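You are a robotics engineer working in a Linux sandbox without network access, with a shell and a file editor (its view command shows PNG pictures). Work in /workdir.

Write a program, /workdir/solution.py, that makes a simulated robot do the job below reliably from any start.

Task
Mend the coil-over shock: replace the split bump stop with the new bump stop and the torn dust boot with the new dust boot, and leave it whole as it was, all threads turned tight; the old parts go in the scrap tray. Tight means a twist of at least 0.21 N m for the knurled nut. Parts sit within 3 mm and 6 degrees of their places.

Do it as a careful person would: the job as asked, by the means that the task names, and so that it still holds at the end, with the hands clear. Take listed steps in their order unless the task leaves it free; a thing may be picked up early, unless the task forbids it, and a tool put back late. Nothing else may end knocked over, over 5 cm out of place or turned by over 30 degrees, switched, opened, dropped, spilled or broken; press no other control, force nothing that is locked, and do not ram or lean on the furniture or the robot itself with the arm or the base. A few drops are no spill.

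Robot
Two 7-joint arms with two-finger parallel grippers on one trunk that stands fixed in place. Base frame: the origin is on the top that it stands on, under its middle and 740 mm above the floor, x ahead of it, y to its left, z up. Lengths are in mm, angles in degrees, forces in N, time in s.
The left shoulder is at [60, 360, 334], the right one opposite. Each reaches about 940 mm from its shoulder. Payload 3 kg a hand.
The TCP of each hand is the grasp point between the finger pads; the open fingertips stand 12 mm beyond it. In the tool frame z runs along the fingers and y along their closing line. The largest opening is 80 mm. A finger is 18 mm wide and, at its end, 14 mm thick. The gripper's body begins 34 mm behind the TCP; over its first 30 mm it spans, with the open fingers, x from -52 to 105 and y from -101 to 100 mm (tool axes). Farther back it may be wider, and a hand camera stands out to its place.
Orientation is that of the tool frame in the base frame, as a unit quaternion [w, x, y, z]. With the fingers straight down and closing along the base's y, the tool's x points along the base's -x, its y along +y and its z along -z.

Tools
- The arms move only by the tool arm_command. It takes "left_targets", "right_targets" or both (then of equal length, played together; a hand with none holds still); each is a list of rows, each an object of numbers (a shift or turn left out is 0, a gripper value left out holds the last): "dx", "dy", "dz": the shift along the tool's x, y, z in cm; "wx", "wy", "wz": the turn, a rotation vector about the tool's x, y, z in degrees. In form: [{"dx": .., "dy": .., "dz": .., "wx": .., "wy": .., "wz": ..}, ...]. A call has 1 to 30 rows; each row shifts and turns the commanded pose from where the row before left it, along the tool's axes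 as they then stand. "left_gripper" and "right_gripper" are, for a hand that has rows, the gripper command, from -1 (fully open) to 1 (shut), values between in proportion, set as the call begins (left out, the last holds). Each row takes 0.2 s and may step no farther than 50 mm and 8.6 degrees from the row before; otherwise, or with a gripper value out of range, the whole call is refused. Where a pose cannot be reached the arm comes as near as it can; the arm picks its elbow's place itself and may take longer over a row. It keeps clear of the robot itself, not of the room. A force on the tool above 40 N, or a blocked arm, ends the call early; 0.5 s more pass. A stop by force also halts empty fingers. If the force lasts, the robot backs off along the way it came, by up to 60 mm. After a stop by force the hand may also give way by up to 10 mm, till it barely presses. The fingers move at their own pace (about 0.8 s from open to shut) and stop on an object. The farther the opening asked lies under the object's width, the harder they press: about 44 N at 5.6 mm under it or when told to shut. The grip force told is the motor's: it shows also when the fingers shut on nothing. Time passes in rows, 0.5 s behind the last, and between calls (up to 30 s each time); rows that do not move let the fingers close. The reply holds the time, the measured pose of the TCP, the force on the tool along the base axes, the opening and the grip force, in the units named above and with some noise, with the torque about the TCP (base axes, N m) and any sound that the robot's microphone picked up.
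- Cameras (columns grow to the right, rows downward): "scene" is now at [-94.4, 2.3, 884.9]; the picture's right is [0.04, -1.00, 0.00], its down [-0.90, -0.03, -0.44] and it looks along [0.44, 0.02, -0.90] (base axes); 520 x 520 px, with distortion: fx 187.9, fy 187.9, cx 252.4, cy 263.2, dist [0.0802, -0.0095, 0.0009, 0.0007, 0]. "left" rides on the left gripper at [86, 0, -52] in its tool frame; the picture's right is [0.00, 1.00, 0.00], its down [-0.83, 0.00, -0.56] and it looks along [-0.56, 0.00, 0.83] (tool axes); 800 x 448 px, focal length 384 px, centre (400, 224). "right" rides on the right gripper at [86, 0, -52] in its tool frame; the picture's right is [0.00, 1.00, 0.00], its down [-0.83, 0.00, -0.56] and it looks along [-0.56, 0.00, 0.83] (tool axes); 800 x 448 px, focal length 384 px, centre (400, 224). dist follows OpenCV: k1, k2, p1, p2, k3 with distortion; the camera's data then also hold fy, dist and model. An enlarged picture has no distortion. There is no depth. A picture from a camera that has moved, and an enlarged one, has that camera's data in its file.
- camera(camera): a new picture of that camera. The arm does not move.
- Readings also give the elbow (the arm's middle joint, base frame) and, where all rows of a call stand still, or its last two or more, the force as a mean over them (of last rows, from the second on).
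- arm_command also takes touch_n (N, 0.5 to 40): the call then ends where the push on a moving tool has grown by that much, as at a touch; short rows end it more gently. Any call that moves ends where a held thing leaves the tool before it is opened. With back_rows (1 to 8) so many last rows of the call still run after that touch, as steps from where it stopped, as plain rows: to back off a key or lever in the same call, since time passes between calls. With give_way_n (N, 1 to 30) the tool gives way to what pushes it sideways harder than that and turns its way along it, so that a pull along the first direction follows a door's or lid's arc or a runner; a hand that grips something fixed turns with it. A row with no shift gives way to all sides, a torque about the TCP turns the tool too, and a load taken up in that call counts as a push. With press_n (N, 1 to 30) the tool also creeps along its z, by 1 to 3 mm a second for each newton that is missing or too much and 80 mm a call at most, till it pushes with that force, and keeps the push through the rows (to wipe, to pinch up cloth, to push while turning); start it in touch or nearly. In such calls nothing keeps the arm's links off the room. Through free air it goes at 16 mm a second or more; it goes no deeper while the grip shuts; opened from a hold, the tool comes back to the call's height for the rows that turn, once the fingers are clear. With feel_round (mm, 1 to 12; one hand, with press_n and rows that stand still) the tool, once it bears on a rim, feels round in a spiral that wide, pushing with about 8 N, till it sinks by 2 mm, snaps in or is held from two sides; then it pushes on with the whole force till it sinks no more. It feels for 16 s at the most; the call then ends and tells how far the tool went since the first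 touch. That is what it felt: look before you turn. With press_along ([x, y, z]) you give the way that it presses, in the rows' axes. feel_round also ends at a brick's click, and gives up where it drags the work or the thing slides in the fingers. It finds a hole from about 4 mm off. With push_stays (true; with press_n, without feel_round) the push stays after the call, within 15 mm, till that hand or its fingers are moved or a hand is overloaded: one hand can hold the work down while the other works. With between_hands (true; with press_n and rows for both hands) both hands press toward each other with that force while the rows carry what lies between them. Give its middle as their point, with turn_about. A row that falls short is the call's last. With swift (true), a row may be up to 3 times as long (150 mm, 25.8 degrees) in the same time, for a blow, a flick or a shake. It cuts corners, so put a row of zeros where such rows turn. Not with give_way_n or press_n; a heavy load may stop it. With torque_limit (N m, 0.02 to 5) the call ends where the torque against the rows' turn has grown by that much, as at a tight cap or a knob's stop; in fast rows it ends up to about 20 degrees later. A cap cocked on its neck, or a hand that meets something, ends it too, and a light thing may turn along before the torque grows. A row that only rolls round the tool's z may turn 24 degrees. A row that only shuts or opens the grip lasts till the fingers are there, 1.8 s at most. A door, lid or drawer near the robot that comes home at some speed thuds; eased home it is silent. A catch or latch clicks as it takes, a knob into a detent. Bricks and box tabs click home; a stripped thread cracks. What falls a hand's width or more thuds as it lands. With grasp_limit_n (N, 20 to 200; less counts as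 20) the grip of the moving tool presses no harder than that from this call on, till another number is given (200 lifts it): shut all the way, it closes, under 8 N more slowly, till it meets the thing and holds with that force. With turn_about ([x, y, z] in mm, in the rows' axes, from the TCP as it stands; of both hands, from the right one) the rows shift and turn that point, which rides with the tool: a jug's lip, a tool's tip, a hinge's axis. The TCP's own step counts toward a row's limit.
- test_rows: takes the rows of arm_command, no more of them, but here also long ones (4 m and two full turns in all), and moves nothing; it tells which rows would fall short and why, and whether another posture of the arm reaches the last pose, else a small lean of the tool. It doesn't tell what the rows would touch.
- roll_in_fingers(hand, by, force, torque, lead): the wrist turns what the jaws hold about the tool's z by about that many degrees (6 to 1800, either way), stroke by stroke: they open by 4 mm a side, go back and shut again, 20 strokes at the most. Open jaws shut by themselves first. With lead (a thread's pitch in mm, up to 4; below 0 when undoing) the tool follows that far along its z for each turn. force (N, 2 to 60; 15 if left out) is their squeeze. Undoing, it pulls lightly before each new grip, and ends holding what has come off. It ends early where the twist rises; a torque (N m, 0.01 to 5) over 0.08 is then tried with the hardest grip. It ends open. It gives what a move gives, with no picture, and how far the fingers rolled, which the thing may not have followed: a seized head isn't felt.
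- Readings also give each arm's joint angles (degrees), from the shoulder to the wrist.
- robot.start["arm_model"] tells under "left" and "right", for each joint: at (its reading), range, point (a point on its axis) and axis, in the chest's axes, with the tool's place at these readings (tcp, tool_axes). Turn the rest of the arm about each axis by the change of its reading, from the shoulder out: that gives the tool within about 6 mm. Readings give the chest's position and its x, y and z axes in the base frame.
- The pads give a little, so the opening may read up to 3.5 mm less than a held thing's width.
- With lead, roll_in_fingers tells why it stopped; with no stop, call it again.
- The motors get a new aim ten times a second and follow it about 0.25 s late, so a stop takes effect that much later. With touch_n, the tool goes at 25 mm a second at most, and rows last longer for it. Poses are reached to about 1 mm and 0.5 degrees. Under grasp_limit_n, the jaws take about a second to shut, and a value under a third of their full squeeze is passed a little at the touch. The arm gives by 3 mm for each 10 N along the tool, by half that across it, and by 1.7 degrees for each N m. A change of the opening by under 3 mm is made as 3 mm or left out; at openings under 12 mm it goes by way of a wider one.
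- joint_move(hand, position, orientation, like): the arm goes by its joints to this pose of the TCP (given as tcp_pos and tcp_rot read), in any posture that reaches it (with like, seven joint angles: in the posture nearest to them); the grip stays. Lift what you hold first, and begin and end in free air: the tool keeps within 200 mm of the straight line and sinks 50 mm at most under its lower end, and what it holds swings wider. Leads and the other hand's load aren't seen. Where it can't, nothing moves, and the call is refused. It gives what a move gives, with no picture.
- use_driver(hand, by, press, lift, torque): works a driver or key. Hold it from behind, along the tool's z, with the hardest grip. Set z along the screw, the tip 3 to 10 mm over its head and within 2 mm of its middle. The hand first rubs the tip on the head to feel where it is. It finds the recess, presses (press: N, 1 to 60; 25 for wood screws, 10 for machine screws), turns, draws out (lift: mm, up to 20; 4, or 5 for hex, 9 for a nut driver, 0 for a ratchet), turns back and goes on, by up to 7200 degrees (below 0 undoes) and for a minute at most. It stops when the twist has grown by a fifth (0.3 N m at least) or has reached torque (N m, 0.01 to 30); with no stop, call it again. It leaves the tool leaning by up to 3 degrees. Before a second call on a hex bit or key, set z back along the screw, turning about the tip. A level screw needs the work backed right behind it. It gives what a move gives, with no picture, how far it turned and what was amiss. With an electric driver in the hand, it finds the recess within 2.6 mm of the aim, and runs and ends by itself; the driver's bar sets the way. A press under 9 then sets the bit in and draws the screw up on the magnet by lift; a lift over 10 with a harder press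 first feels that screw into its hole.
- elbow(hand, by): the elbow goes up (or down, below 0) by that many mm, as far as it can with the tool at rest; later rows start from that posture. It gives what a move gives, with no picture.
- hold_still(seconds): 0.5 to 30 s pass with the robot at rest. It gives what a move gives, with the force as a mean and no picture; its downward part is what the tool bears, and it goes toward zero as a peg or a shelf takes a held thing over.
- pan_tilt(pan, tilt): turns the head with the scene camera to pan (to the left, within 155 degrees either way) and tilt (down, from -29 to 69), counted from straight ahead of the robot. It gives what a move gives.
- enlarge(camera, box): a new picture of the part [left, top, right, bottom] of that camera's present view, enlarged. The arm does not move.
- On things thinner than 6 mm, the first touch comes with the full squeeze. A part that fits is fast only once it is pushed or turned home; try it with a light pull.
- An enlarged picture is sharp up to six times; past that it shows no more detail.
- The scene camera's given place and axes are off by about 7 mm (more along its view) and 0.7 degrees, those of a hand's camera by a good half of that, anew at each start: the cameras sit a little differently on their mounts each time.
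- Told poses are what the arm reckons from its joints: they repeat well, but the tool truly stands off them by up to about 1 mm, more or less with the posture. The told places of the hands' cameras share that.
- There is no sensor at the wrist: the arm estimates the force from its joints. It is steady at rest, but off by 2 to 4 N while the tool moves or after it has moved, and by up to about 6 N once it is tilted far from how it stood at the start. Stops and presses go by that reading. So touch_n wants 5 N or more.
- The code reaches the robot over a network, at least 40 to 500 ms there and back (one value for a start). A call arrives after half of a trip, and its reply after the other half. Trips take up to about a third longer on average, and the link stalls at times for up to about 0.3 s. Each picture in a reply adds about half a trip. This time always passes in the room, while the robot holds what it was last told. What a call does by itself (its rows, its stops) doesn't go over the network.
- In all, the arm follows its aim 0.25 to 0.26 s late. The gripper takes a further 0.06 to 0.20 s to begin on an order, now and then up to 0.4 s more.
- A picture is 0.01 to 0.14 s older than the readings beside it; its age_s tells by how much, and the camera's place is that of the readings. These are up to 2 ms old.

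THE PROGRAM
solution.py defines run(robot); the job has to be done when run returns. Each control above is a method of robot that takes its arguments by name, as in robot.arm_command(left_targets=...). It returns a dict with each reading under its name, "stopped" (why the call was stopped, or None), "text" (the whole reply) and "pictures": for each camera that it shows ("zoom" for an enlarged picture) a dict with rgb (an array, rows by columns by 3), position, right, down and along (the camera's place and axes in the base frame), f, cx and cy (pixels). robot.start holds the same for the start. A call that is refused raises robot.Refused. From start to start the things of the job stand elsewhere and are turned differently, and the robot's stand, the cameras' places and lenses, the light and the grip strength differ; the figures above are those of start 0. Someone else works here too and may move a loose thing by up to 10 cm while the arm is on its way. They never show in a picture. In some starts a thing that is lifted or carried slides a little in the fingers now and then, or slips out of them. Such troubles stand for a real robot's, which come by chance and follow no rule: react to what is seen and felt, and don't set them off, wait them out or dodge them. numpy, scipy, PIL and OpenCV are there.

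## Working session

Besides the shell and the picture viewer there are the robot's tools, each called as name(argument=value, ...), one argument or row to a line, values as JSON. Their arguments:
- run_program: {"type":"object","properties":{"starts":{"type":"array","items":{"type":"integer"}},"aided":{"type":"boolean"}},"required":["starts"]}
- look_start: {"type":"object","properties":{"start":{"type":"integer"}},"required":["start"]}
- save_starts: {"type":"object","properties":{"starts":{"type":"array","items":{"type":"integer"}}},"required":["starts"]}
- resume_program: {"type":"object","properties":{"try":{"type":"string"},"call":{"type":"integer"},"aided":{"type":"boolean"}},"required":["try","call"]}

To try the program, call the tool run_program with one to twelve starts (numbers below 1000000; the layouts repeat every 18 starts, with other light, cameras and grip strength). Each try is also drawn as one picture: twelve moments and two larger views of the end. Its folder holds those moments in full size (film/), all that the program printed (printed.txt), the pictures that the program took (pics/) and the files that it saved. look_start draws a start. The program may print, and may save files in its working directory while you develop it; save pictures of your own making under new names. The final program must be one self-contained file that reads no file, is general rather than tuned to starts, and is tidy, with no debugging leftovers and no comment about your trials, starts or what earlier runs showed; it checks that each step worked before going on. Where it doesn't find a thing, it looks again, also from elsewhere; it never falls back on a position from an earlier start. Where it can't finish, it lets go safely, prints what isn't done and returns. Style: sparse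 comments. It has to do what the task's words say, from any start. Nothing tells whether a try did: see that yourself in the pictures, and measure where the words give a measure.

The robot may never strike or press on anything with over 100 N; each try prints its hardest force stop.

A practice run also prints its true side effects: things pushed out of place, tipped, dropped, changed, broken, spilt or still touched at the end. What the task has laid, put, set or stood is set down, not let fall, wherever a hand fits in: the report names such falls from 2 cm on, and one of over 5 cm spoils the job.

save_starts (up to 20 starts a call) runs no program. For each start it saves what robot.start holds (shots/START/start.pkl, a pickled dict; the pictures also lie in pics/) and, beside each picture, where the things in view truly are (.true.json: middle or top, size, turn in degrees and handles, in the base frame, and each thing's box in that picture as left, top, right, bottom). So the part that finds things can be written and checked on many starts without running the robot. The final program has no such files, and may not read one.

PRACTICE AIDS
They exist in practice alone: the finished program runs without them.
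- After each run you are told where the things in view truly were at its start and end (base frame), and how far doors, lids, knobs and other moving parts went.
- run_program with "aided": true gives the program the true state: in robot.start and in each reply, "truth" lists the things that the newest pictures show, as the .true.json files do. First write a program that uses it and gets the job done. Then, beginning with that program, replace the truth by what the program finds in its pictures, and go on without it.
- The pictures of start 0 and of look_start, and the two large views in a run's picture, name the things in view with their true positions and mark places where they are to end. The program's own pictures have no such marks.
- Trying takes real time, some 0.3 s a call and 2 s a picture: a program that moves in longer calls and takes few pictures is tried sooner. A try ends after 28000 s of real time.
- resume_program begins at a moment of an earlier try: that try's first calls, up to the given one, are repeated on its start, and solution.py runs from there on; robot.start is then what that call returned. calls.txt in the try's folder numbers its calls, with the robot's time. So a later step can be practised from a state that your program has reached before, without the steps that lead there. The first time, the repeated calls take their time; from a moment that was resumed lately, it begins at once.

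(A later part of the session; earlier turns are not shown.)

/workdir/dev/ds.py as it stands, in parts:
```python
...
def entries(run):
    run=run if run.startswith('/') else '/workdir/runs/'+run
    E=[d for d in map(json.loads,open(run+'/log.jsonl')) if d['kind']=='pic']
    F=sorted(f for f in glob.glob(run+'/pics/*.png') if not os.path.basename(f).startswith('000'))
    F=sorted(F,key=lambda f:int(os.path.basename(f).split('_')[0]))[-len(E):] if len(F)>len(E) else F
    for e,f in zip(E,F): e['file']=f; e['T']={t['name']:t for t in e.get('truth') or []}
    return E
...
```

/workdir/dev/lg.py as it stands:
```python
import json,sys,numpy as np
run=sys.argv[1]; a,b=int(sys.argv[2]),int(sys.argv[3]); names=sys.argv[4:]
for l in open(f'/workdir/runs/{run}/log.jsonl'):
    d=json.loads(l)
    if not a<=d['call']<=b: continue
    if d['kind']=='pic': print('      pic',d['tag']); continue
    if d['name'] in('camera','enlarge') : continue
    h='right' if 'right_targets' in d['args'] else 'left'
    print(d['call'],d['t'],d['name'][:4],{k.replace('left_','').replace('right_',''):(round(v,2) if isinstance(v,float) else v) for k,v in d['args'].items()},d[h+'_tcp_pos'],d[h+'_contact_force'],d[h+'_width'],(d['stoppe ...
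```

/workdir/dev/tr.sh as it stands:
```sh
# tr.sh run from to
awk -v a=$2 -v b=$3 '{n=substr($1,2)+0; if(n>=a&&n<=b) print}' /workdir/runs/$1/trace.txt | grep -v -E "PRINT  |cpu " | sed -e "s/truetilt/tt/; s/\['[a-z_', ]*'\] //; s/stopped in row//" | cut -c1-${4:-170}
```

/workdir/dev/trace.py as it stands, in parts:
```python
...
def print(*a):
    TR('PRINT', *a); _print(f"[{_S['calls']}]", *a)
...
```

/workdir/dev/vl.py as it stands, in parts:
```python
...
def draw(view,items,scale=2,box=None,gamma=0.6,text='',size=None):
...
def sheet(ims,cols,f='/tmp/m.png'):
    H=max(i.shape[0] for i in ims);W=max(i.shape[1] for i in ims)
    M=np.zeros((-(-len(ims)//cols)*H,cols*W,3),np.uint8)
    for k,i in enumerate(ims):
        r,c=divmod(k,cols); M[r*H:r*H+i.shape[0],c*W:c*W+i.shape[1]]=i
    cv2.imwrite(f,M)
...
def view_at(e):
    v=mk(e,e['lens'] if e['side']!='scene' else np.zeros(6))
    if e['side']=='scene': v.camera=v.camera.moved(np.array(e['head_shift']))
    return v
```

```bash
cd /workdir; for s in 2 3 4 7 8 10 11 12 14; do echo "== $s"; cut -c1-160 runs/029_start$s/printed.txt | grep -v heard; done
```

```text
== 2
[110] Trying again to take off the knurled nut: it slipped out of the fingers
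[180] Trying again to take off the coil spring: it slipped out of the fingers
[183] Stopped: cannot get at the coil spring. Not done: take off the coil spring; put the torn dust boot in the scrap tray; put the split bump stop in the scrap
[186] calls 186 robot s 369.9 cpu s 32
== 3
[109] Trying again to take off the knurled nut: it slipped out of the fingers
[122] Trying again to take off the spring top cap: it slipped out of the fingers
[143] Trying again to take off the spring top cap: it slipped out of the fingers
[214] Trying again to put the split bump stop in the scrap tray: it slipped out of the fingers
[220] Trying again to put the split bump stop in the scrap tray: it is not where it was
[237] Trying again to put the split bump stop in the scrap tray: it is not where it was
[288] Trying again to put the split bump stop in the scrap tray: it is not where it was
[344] Trying again to put the split bump stop in the scrap tray: it is not where it was
[368] Trying again to put the split bump stop in the scrap tray: it is not where it was
[411] Stopped: could not find the split bump stop. Not done: put the split bump stop in the scrap tray; fit the new bump stop; fit the new dust boot; fit the co
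[416] calls 416 robot s 763.3 cpu s 187
== 4
[201] Trying again to put the torn dust boot in the scrap tray: it slipped out of the fingers
[212] Trying again to put the torn dust boot in the scrap tray: the fingers did not close on it
[234] Trying again to put the torn dust boot in the scrap tray: the fingers did not close on it
[261] Trying again to put the torn dust boot in the scrap tray: it slipped out of the fingers
[288] Trying again to put the torn dust boot in the scrap tray: it slipped out of the fingers
[312] Trying again to put the torn dust boot in the scrap tray: the fingers did not close on it
[320] Trying again to put the torn dust boot in the scrap tray: it is not where it was
[345] Trying again to put the torn dust boot in the scrap tray: the fingers did not close on it
[355] Trying again to put the torn dust boot in the scrap tray: it is not where it was
[380] Trying again to put the torn dust boot in the scrap tray: the fingers did not close on it
[388] Trying again to put the torn dust boot in the scrap tray: it is not where it was
[412] Trying again to put the torn dust boot in the scrap tray: the fingers did not close on it
[414] Stopped: too many attempts to put the torn dust boot in the scrap tray. Not done: put the torn dust boot in the scrap tray; put the split bump stop in the
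[419] calls 419 robot s 994.8 cpu s 282
== 7
[184] Trying again to put the torn dust boot in the scrap tray: it slipped out of the fingers
[198] Trying again to put the torn dust boot in the scrap tray: it slipped out of the fingers
[212] Trying again to put the torn dust boot in the scrap tray: it slipped out of the fingers
[226] Trying again to put the torn dust boot in the scrap tray: it slipped out of the fingers
[240] Trying again to put the torn dust boot in the scrap tray: it slipped out of the fingers
[251] Trying again to put the torn dust boot in the scrap tray: the fingers did not close on it
[276] Trying again to put the torn dust boot in the scrap tray: it slipped out of the fingers
[304] Trying again to put the torn dust boot in the scrap tray: the fingers did not close on it
[329] Trying again to put the torn dust boot in the scrap tray: it slipped out of the fingers
[358] Trying again to put the torn dust boot in the scrap tray: it slipped out of the fingers
[376] Trying again to put the torn dust boot in the scrap tray: it is not where it was
[397] Trying again to put the torn dust boot in the scrap tray: it slipped out of the fingers
[399] Stopped: too many attempts to put the torn dust boot in the scrap tray. Not done: put the torn dust boot in the scrap tray; put the split bump stop in the
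[403] calls 403 robot s 723.4 cpu s 212
== 8
[137] Trying again to take off the spring top cap: it slipped out of the fingers
[164] Trying again to take off the coil spring: it slipped out of the fingers
[218] Trying again to put the torn dust boot in the scrap tray: it slipped out of the fingers
[243] Trying again to put the torn dust boot in the scrap tray: the fingers did not close on it
[254] Trying again to put the torn dust boot in the scrap tray: the fingers did not close on it
[268] Trying again to put the torn dust boot in the scrap tray: it slipped out of the fingers
[282] Trying again to put the torn dust boot in the scrap tray: it slipped out of the fingers
[293] Trying again to put the torn dust boot in the scrap tray: the fingers did not close on it
[307] Trying again to put the torn dust boot in the scrap tray: it slipped out of the fingers
[318] Trying again to put the torn dust boot in the scrap tray: the fingers did not close on it
[329] Trying again to put the torn dust boot in the scrap tray: the fingers did not close on it
[340] Trying again to put the torn dust boot in the scrap tray: the fingers did not close on it
[351] Trying again to put the torn dust boot in the scrap tray: the fingers did not close on it
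[365] Trying again to put the torn dust boot in the scrap tray: it slipped out of the fingers
[367] Stopped: too many attempts to put the torn dust boot in the scrap tray. Not done: put the torn dust boot in the scrap tray; put the split bump stop in the
[370] calls 370 robot s 719.0 cpu s 185
== 10
[109] Trying again to take off the knurled nut: it slipped out of the fingers
[112] Stopped: cannot get at the knurled nut. Not done: take off the knurled nut; take off the spring top cap; take off the coil spring; put the torn dust boot 
[115] calls 115 robot s 235.9 cpu s 17
== 11
[117] Trying again to take off the knurled nut: it slipped out of the fingers
[120] Stopped: cannot get at the knurled nut. Not done: take off the knurled nut; take off the spring top cap; take off the coil spring; put the torn dust boot 
[123] calls 123 robot s 243.7 cpu s 29
== 12
[109] Trying again to take off the knurled nut: it slipped out of the fingers
[112] Stopped: cannot get at the knurled nut. Not done: take off the knurled nut; take off the spring top cap; take off the coil spring; put the torn dust boot 
[115] calls 115 robot s 188.2 cpu s 16
== 14
[111] Trying again to take off the knurled nut: it slipped out of the fingers
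[129] Trying again to take off the spring top cap: it slipped out of the fingers
[222] Trying again to put the split bump stop in the scrap tray: it slipped out of the fingers
[297] Trying again to put the split bump stop in the scrap tray: the place for it keeps changing
[327] Stopped: could not find the scrap tray. Not done: put the split bump stop in the scrap tray; fit the new bump stop; fit the new dust boot; fit the coil sp
[342] calls 342 robot s 535.9 cpu s 123
```

```bash
cd /workdir; sh dev/tr.sh 029_start3 212 300 210; echo ......; sh dev/tr.sh 029_start14 220 330 210 | head -70
```

```text
[212 334s] heard: thud
[214 336s] PRINT Trying again to put the split bump stop in the scrap tray: it slipped out of the fingers
[216 339s] find split bump stop
[217 339s]   see split bump stop 0.57 OK at [422.1, 120.3, 13.0] tilt 180 err [92.1, 120.3, -206.0] tt 0 (stale)
[217 339s] pick_up split bump stop
[217 339s]   choose_grip split bump stop left [422.09, 120.29, 16.0, -193.49, -30.0] room 18.09 open 54
[220 348s]   see split bump stop 0.0 NO none
[220 348s] PRINT Trying again to put the split bump stop in the scrap tray: it is not where it was
[222 351s] find split bump stop
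[223 351s]   see split bump stop 0.31 NO at [101.9, 599.5, 13.8] tilt 152 err [-228.1, 599.5, -205.2] tt 0 (stale)
[223 351s] inspect split bump stop
[225 356s]   see split bump stop 0.02 NO at [330.6, -0.7, 123.0] tilt 0 err [0.6, -0.7, -96.0] tt 0 (stale)
[227 360s]   see split bump stop 0.02 NO at [330.6, -0.8, 121.8] tilt 0 err [0.6, -0.8, -97.2] tt 0 (stale)
[234 364s]   see split bump stop 0.68 OK at [421.8, 119.4, 13.0] tilt 180 err [91.8, 119.4, -206.0] tt 0 (stale)
[234 364s] sweep split bump stop
[234 364s] pick_up split bump stop
[234 364s]   choose_grip split bump stop left [421.78, 119.39, 16.0, -183.62, -30.0] room 17.96 open 54
[237 374s]   see split bump stop 0.0 NO none
[237 374s] PRINT Trying again to put the split bump stop in the scrap tray: it is not where it was
[239 377s] find split bump stop
[240 377s]   see split bump stop 0.24 NO at [110.4, 582.1, 19.7] tilt 32 err [-219.6, 582.1, -199.3] tt 0 (stale)
[240 377s] inspect split bump stop
[242 382s]   see split bump stop 0.02 NO at [330.6, -0.9, 122.0] tilt 0 err [0.6, -0.9, -97.0] tt 0 (stale)
[244 386s]   see split bump stop 0.03 NO at [330.5, -0.8, 121.5] tilt 0 err [0.5, -0.8, -97.5] tt 0 (stale)
[251 390s]   see split bump stop 0.39 NO at [436.4, 122.0, 14.9] tilt 112 err [106.4, 122.0, -204.1] tt 0 (stale)
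[251 390s] sweep split bump stop
[254 412s]   see split bump stop 0.0 NO none
[257 416s]   see split bump stop 0.0 NO none
[260 422s]   see split bump stop 0.26 NO at [410.4, 132.7, 16.4] tilt 158 err [80.4, 132.7, -202.6] tt 0 (stale)
[263 428s]   see split bump stop 0.31 NO at [407.5, 119.0, 17.4] tilt 156 err [77.5, 119.0, -201.6] tt 0 (stale)
[263 428s] use right
[267 440s]   see split bump stop 0.0 NO none
[272 449s]   see split bump stop 0.37 NO at [415.3, 109.1, 14.9] tilt 111 err [85.3, 109.1, -204.1] tt 0 (stale)
[278 464s]   see split bump stop 0.35 NO at [200.0, -607.9, 16.0] tilt 93 err [-130.0, -607.9, -203.0] tt 0 (stale)
[278 464s] use left
[282 475s]   see split bump stop 0.46 OK at [437.1, 98.8, 16.0] tilt 80 err [107.1, 98.8, -203.0] tt 0 (stale)
[282 475s] pick_up split bump stop
[282 475s]   choose_grip split bump stop right [435.98, 100.42, 16.0, 125.29, -30.0] room 8.3 open 54
[282 475s] use right
[288 492s]   see split bump stop 0.0 NO none
[288 492s] PRINT Trying again to put the split bump stop in the scrap tray: it is not where it was
[290 495s] find split bump stop
[291 495s]   see split bump stop 0.37 NO at [79.9, 591.1, 13.8] tilt 153 err [-250.1, 591.1, -205.2] tt 0 (stale)
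[291 495s] inspect split bump stop
[293 501s]   see split bump stop 0.0 NO at [329.7, 0.5, 120.7] tilt 0 err [-0.3, 0.5, -98.3] tt 0 (stale)
[295 504s]   see split bump stop 0.01 NO at [329.7, 0.4, 119.9] tilt 0 err [-0.3, 0.4, -99.1] tt 0 (stale)
......
[220 329s] heard: thud
[222 332s] PRINT Trying again to put the split bump stop in the scrap tray: it slipped out of the fingers
[224 338s] find split bump stop
[225 338s]   see split bump stop 0.61 OK at [359.0, 233.9, 17.0] tilt 0 err [-1.0, -0.1, -0.0] tt 0
[225 338s] pick_up split bump stop
[225 338s]   choose_grip split bump stop left [359.02, 233.95, 21.0, -202.87, 0.0] room 2.23 open 54
[229 344s]   see split bump stop 0.67 OK at [358.8, 233.9, 17.0] tilt 0 err [-1.2, -0.1, 0.0] tt 0
[229 344s]   see new bump stop 0.79 OK at [221.3, 40.6, 13.0] tilt 0 err [-0.7, -1.4, -0.0] tt 0
[229 344s]   see torn dust boot 0.74 OK at [445.1, 295.4, 47.5] tilt 0 err [-0.9, -0.6, -0.5] tt 0
[229 344s]   choose_grip split bump stop left [358.85, 233.9, 21.01, -202.89, 0.0] room 2.14 open 54
[231 349s]   see split bump stop 0.65 OK at [358.7, 233.9, 17.1] tilt 0 err [-1.3, -0.1, 0.1] tt 0
[231 349s]   choose_grip split bump stop left [358.73, 233.9, 21.09, -202.9, 0.0] room 2.12 open 54
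[235 358s]   hold split bump stop w 29.5 [-1.93, -0.02, 4.39] lean 0.35 at [357.3, 234.6, 16.5] tilt 0 err [-2.7, -0.4, -0.5] tt 0
[237 360s]   hold split bump stop w 29.5 [-2.53, -0.47, 4.71] lean 0.61 at [356.3, 235.2, 41.3] tilt 1 err [-2.7, 0.2, -0.7] tt 1
[237 360s] set_down split bump stop
[237 360s]   choose_tray_spot split bump stop left [368.58, 238.7, 21.83, 48.9, 0.61] room 11.53 open 54
[242 372s]   hold split bump stop w 29.5 [-2.11, -1.57, 5.44] lean 1.17 at [370.8, 238.4, 126.2] tilt 1 err [1.8, 2.4, -1.8] tt 1
[243 372s]   tray False [402.58, 283.75, -0.0] 53.65 [420.0, 191.0, 113.0] 139.0
[246 377s] survey [329.09, 99.42, 0.29] 0.16 [756.46, 775.23, 0.03] 162.0 [578.31, -91.49, -0.02] -2.21
[252 377s]   see torn dust boot 0.33 NO at [468.8, 423.8, 47.2] tilt 141 err [179.8, -11.2, -416.8] tt 4
[252 377s]   choose_tray_spot split bump stop left [703.63, 793.99, 22.66, -16.2, 1.17] room 11.56 open 54
[256 393s]   hold split bump stop w 29.5 [-2.11, -2.71, 5.01] lean 1.32 at [704.0, 791.5, 127.3] tilt 1 err [2.0, -1.5, -1.7] tt 2
[257 393s]   tray False [756.46, 775.23, 0.03] 162.0 [682.0, 727.0, 114.0] 74.0
[262 400s] survey [329.09, 99.42, 0.29] 0.16 [758.41, 774.33, 0.04] 162.28 [578.48, -91.49, -0.03] -2.21
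[268 400s]   see torn dust boot 0.35 NO at [478.3, 420.7, 42.0] tilt 132 err [188.3, -13.3, -424.0] tt 4
[268 400s]   choose_tray_spot split bump stop left [705.82, 793.93, 22.26, -16.35, 1.32] room 11.58 open 54
[271 415s]   hold split bump stop w 29.5 [-5.97, -3.89, 7.26] lean 1.63 at [709.5, 789.0, 124.7] tilt 0 err [5.5, -4.0, -3.3] tt 2
[272 415s]   tray False [758.41, 774.33, 0.04] 162.28 [684.0, 727.0, 113.0] 74.0
[277 421s] survey [329.09, 99.42, 0.29] 0.16 [759.52, 775.52, 0.04] 162.19 [578.47, -91.54, -0.03] -2.19
[283 421s]   see torn dust boot 0.34 NO at [479.4, 422.0, 42.7] tilt 132 err [189.4, -12.0, -423.3] tt 4
[283 421s]   choose_tray_spot split bump stop left [703.67, 797.39, 24.48, -16.32, 1.63] room 11.26 open 54
[287 437s]   hold split bump stop w 29.5 [-7.29, -3.55, 7.47] lean 2.04 at [709.2, 790.9, 126.2] tilt 0 err [7.2, -4.1, -4.8] tt 2
[288 437s]   tray False [759.52, 775.52, 0.04] 162.19 [682.0, 730.0, 116.0] 74.0
[291 441s] survey [329.09, 99.42, 0.29] 0.16 [757.02, 776.17, 0.04] 162.65 [578.38, -91.45, -0.03] -2.2
[297 441s]   see torn dust boot 0.31 NO at [476.6, 421.7, 42.3] tilt 136 err [187.6, -13.3, -423.7] tt 4
[297 441s]   choose_tray_spot split bump stop left [699.72, 797.64, 24.85, -16.2, 2.04] room 10.21 open 54
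[297 441s] PRINT Trying again to put the split bump stop in the scrap tray: the place for it keeps changing
[298 453s] set_down split bump stop
[298 453s]   choose_tray_spot split bump stop left [699.72, 797.64, 24.85, -16.2, 2.04] room 10.21 open 54
[302 459s]   hold split bump stop w 29.5 [-8.99, -4.04, 8.29] lean 2.53 at [706.7, 791.9, 125.8] tilt 1 err [7.7, -4.1, -5.2] tt 2
[303 459s]   tray False [757.02, 776.17, 0.04] 162.65 [678.0, 731.0, 116.0] 74.0
[308 465s] survey [329.09, 99.42, 0.29] 0.16 [758.44, 776.01, 0.03] 161.97 [578.49, -91.5, -0.03] -2.21
[314 465s]   see torn dust boot 0.35 NO at [477.3, 421.0, 42.5] tilt 135 err [187.3, -14.0, -422.5] tt 4
[314 465s]   choose_tray_spot split bump stop left [749.06, 742.69, 25.79, -91.36, 2.53] room 11.55 open 54
[317 480s]   hold split bump stop w 29.5 [-9.57, -3.42, 7.98] lean 2.79 at [745.5, 733.3, 127.5] tilt 0 err [-2.5, -9.7, -4.5] tt 3
[318 480s]   tray False [758.44, 776.01, 0.03] 161.97 [679.0, 745.0, 117.0] -1.0
[327 496s] PRINT Stopped: could not find the scrap tray. Not done: put the split bump stop in the scrap tray; fit the new bump stop; fit the new dust boot; fit the coil spring; fit the spring top cap; screw the
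[327 496s] let_go 
[328 501s] set_down split bump stop
[328 501s]   choose_grip new dust boot left [230.84, -95.38, 72.87, -14.44, 43.0] room 68.56 open 66
[328 501s]   choose_grip new bump stop right [221.27, 40.56, 18.98, 133.06, 42.0] room 12.35 open 54
[328 501s]   choose_grip knurled nut right [352.3, -38.6, 13.51, 62.71, 0.0] room 31.15 open 52
[328 501s]   choose_grip spring top cap left [342.61, -185.13, 18.56, -92.6, 0.0] room 29.28 open 79.5
[328 501s]   choose_grip coil spring left [522.35, 431.26, 96.82, -16.25, 0.0] room 49.69 open 80
[328 501s]   choose_spot split bump stop left [218.05, -226.65, 21.51, -135.83, 2.79] room 34.31 open 54
```

```bash
cd /workdir; for r in 014 015 016 017 018 019; do echo $r; grep -n -i -E "width|grip" runs/${r}_start0/printed.txt | head -8 | cut -c1-200; done
```

```text
014
6:t: 344.6 | left_tcp_pos: [279.2, -49.4, 130.7] | left_tcp_rot: [-0.25, 0.662, 0.66, 0.253] | left_contact_force: [-0.5, -1.4, -0.7] | left_moment: [-0.06, -0.26, -0.23] | left_width: 31.4 | left_gri
24:t: 379.8 | left_tcp_pos: [279.7, -49.1, 129.4] | left_tcp_rot: [-0.249, 0.664, 0.658, 0.252] | left_contact_force: [-2.7, -0.5, -1.0] | left_moment: [0.01, -0.24, -0.35] | left_width: 31.1 | left_g
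32:t: 396.6 | left_tcp_pos: [280.0, -47.1, 128.7] | left_tcp_rot: [-0.252, 0.663, 0.659, 0.251] | left_contact_force: [-2.3, -0.3, 0.0] | left_moment: [0.03, -0.2, -0.31] | left_width: 30.9 | left_gri
40:t: 408.2 | left_tcp_pos: [279.7, -47.5, 128.6] | left_tcp_rot: [-0.257, 0.659, 0.66, 0.253] | left_contact_force: [-2.2, -0.4, 0.5] | left_moment: [-0.02, -0.2, -0.29] | left_width: 30.7 | left_gri
015
1:grip left 60 -> 60.2 0.1 [-1.8, -0.7, -0.6] None
7:grip right 0 -> 32.9 19.0 [1.3, 2.8, 6.0] None
016
2:grip right 55 -> 55.0 0.1 [-0.7, 1.7, -0.2] None
3:grip right 43 -> 41.7 1.7 [-0.7, 1.9, -0.7] stopped in row 1 (right hand): the held thing left the tool; the commanded pose is now the measured one
7:grip right 55 -> 54.7 0.1 [1.7, 1.9, 0.8] None
8:grip right 42 -> 42.1 1.4 [1.5, 2.2, 0.9] None
12:grip right 55 -> 55.2 0.1 [2.5, 2.4, 0.7] None
13:grip right 40 -> 33.5 14.8 [1.0, 1.0, 2.6] stopped in row 1 (right hand): the held thing left the tool; the commanded pose is now the measured one
17:grip right 55 -> 54.7 0.0 [1.6, 0.7, 2.0] None
18:grip right 38 -> 36.4 3.0 [2.1, 0.3, 1.0] stopped in row 1 (right hand): the held thing left the tool; the commanded pose is now the measured one
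017
5:grip right 80 -> 79.9 0.1 [1.0, 1.6, 0.9] None
7:grip left 0 -> 58.2 22.5 [-0.7, -0.4, -0.4] None
14:grip left 80 -> 79.9 0.0 [-0.3, 0.1, -0.1] None
17:grip left 0 -> 57.5 21.6 [-0.1, -0.5, -0.8] None
24:grip left 80 -> 79.7 0.0 [-0.7, -0.5, -0.7] None
27:grip left 0 -> 29.1 23.1 [-0.3, -0.1, 0.2] None
018
4: grip 480.7 [280.3, -49.7, 197.7] F [0.4, -0.6, -0.9] M [0.14, 0.07, -0.08] w 29.4 22.2 j7 108.4 [280.0, -50.0, 195.0] -57.0 0 
019
5:t: 524.5 | left_tcp_pos: [279.9, -49.8, 193.9] | left_tcp_rot: [-0.002, 0.925, -0.381, 0.001] | left_contact_force: [-1.2, 0.9, -1.1] | left_moment: [-0.16, -0.15, -0.06] | left_width: 47.5 | left_g
7:t: 547.8 | left_tcp_pos: [279.8, -49.9, 192.8] | left_tcp_rot: [-0.003, 0.924, -0.383, 0.0] | left_contact_force: [-1.0, 0.0, -0.2] | left_moment: [-0.01, -0.05, 0.01] | left_width: 47.5 | left_grip
```

```bash
cd /workdir/dev; cat > t1.py <<'P'
from vl import *
E=entries('029_start3')
ims=[]
for c in (217,220,260,282):
    e=[x for x in E if x['call']==c][0]
    v=view_at(e); print(c,[(n,t['centre']) for n,t in e['T'].items()])
    ims.append(draw(v,[],scale=0.8,box=np.array([0,0,800,448])))
sheet(ims,2)
P
python3 t1.py; python3 lg.py 029_start3 205 216 stop
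```

```text
217 []
205 320.9 arm_ {'targets': 2} [329.9, -0.9, 157.6] [1.1, 1.2, 2.1] 53.0  [([277.0, -269.0, 13.0], 0), ([330.0, 0.0, 125.0], 0)]
206 322.7 arm_ {'targets': 1, 'touch_n': 7} [331.0, -0.3, 128.5] [-1.4, 1.3, 2.4] 53.0  [([277.0, -269.0, 13.0], 0), ([330.0, 0.0, 125.0], 0)]
207 325.2 arm_ {'targets': 1, 'grasp_limit_n': 20, 'gripper': 1.0} [330.4, -0.0, 128.8] [-1.0, 1.6, 1.3] 30.4  [([277.0, -269.0, 13.0], 0), ([330.0, 0.0, 125.0], 0)]
      pic take_off/close_on/grasp/take/check_hold
209 329.9 arm_ {'targets': 3, 'touch_n': 12} [330.6, -0.4, 222.4] [0.9, 2.1, 0.6] 30.4  [([277.0, -269.0, 13.0], 0), ([330.0, 0.0, 219.0], 0)]
      pic take_off/check_hold
211 332.3 arm_ {'targets': 1} [330.4, -0.2, 233.6] [-0.2, 1.2, 0.9] 30.4  [([277.0, -269.0, 13.0], 0), ([330.0, 0.0, 226.0], 0)]
212 333.6 arm_ {'targets': 3, 'gripper': -0.15} [354.5, 84.6, 234.0] [1.2, 0.9, 0.1] 45.6  [([277.0, -269.0, 13.0], 0), ([425.0, 124.0, 16.0], 162)]
213 336.1 arm_ {'targets': 1, 'gripper': 1.0} [354.9, 84.1, 234.5] [0.3, 1.0, 1.4] 0.0  []
      pic scrap/set_down/travel/go/check_hold
215 337.8 arm_ {'targets': 1, 'gripper': -0.3} [354.9, 84.1, 234.4] [0.3, 1.0, 1.4] 52.3  [([277.0, -269.0, 13.0], 0)]
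216 338.7 arm_ {'targets': 1, 'touch_n': 15} [354.9, 84.0, 234.4] [-0.4, 1.0, 1.2] 52.3  [([277.0, -269.0, 13.0], 0)]Traceback (most recent call last):
  File "/workdir/dev/t1.py", line 6, in <module>
    v=view_at(e); print(c,[(n,t['centre']) for n,t in e['T'].items()])
                              ~^^^^^^^^^^
KeyError: 'centre'
```

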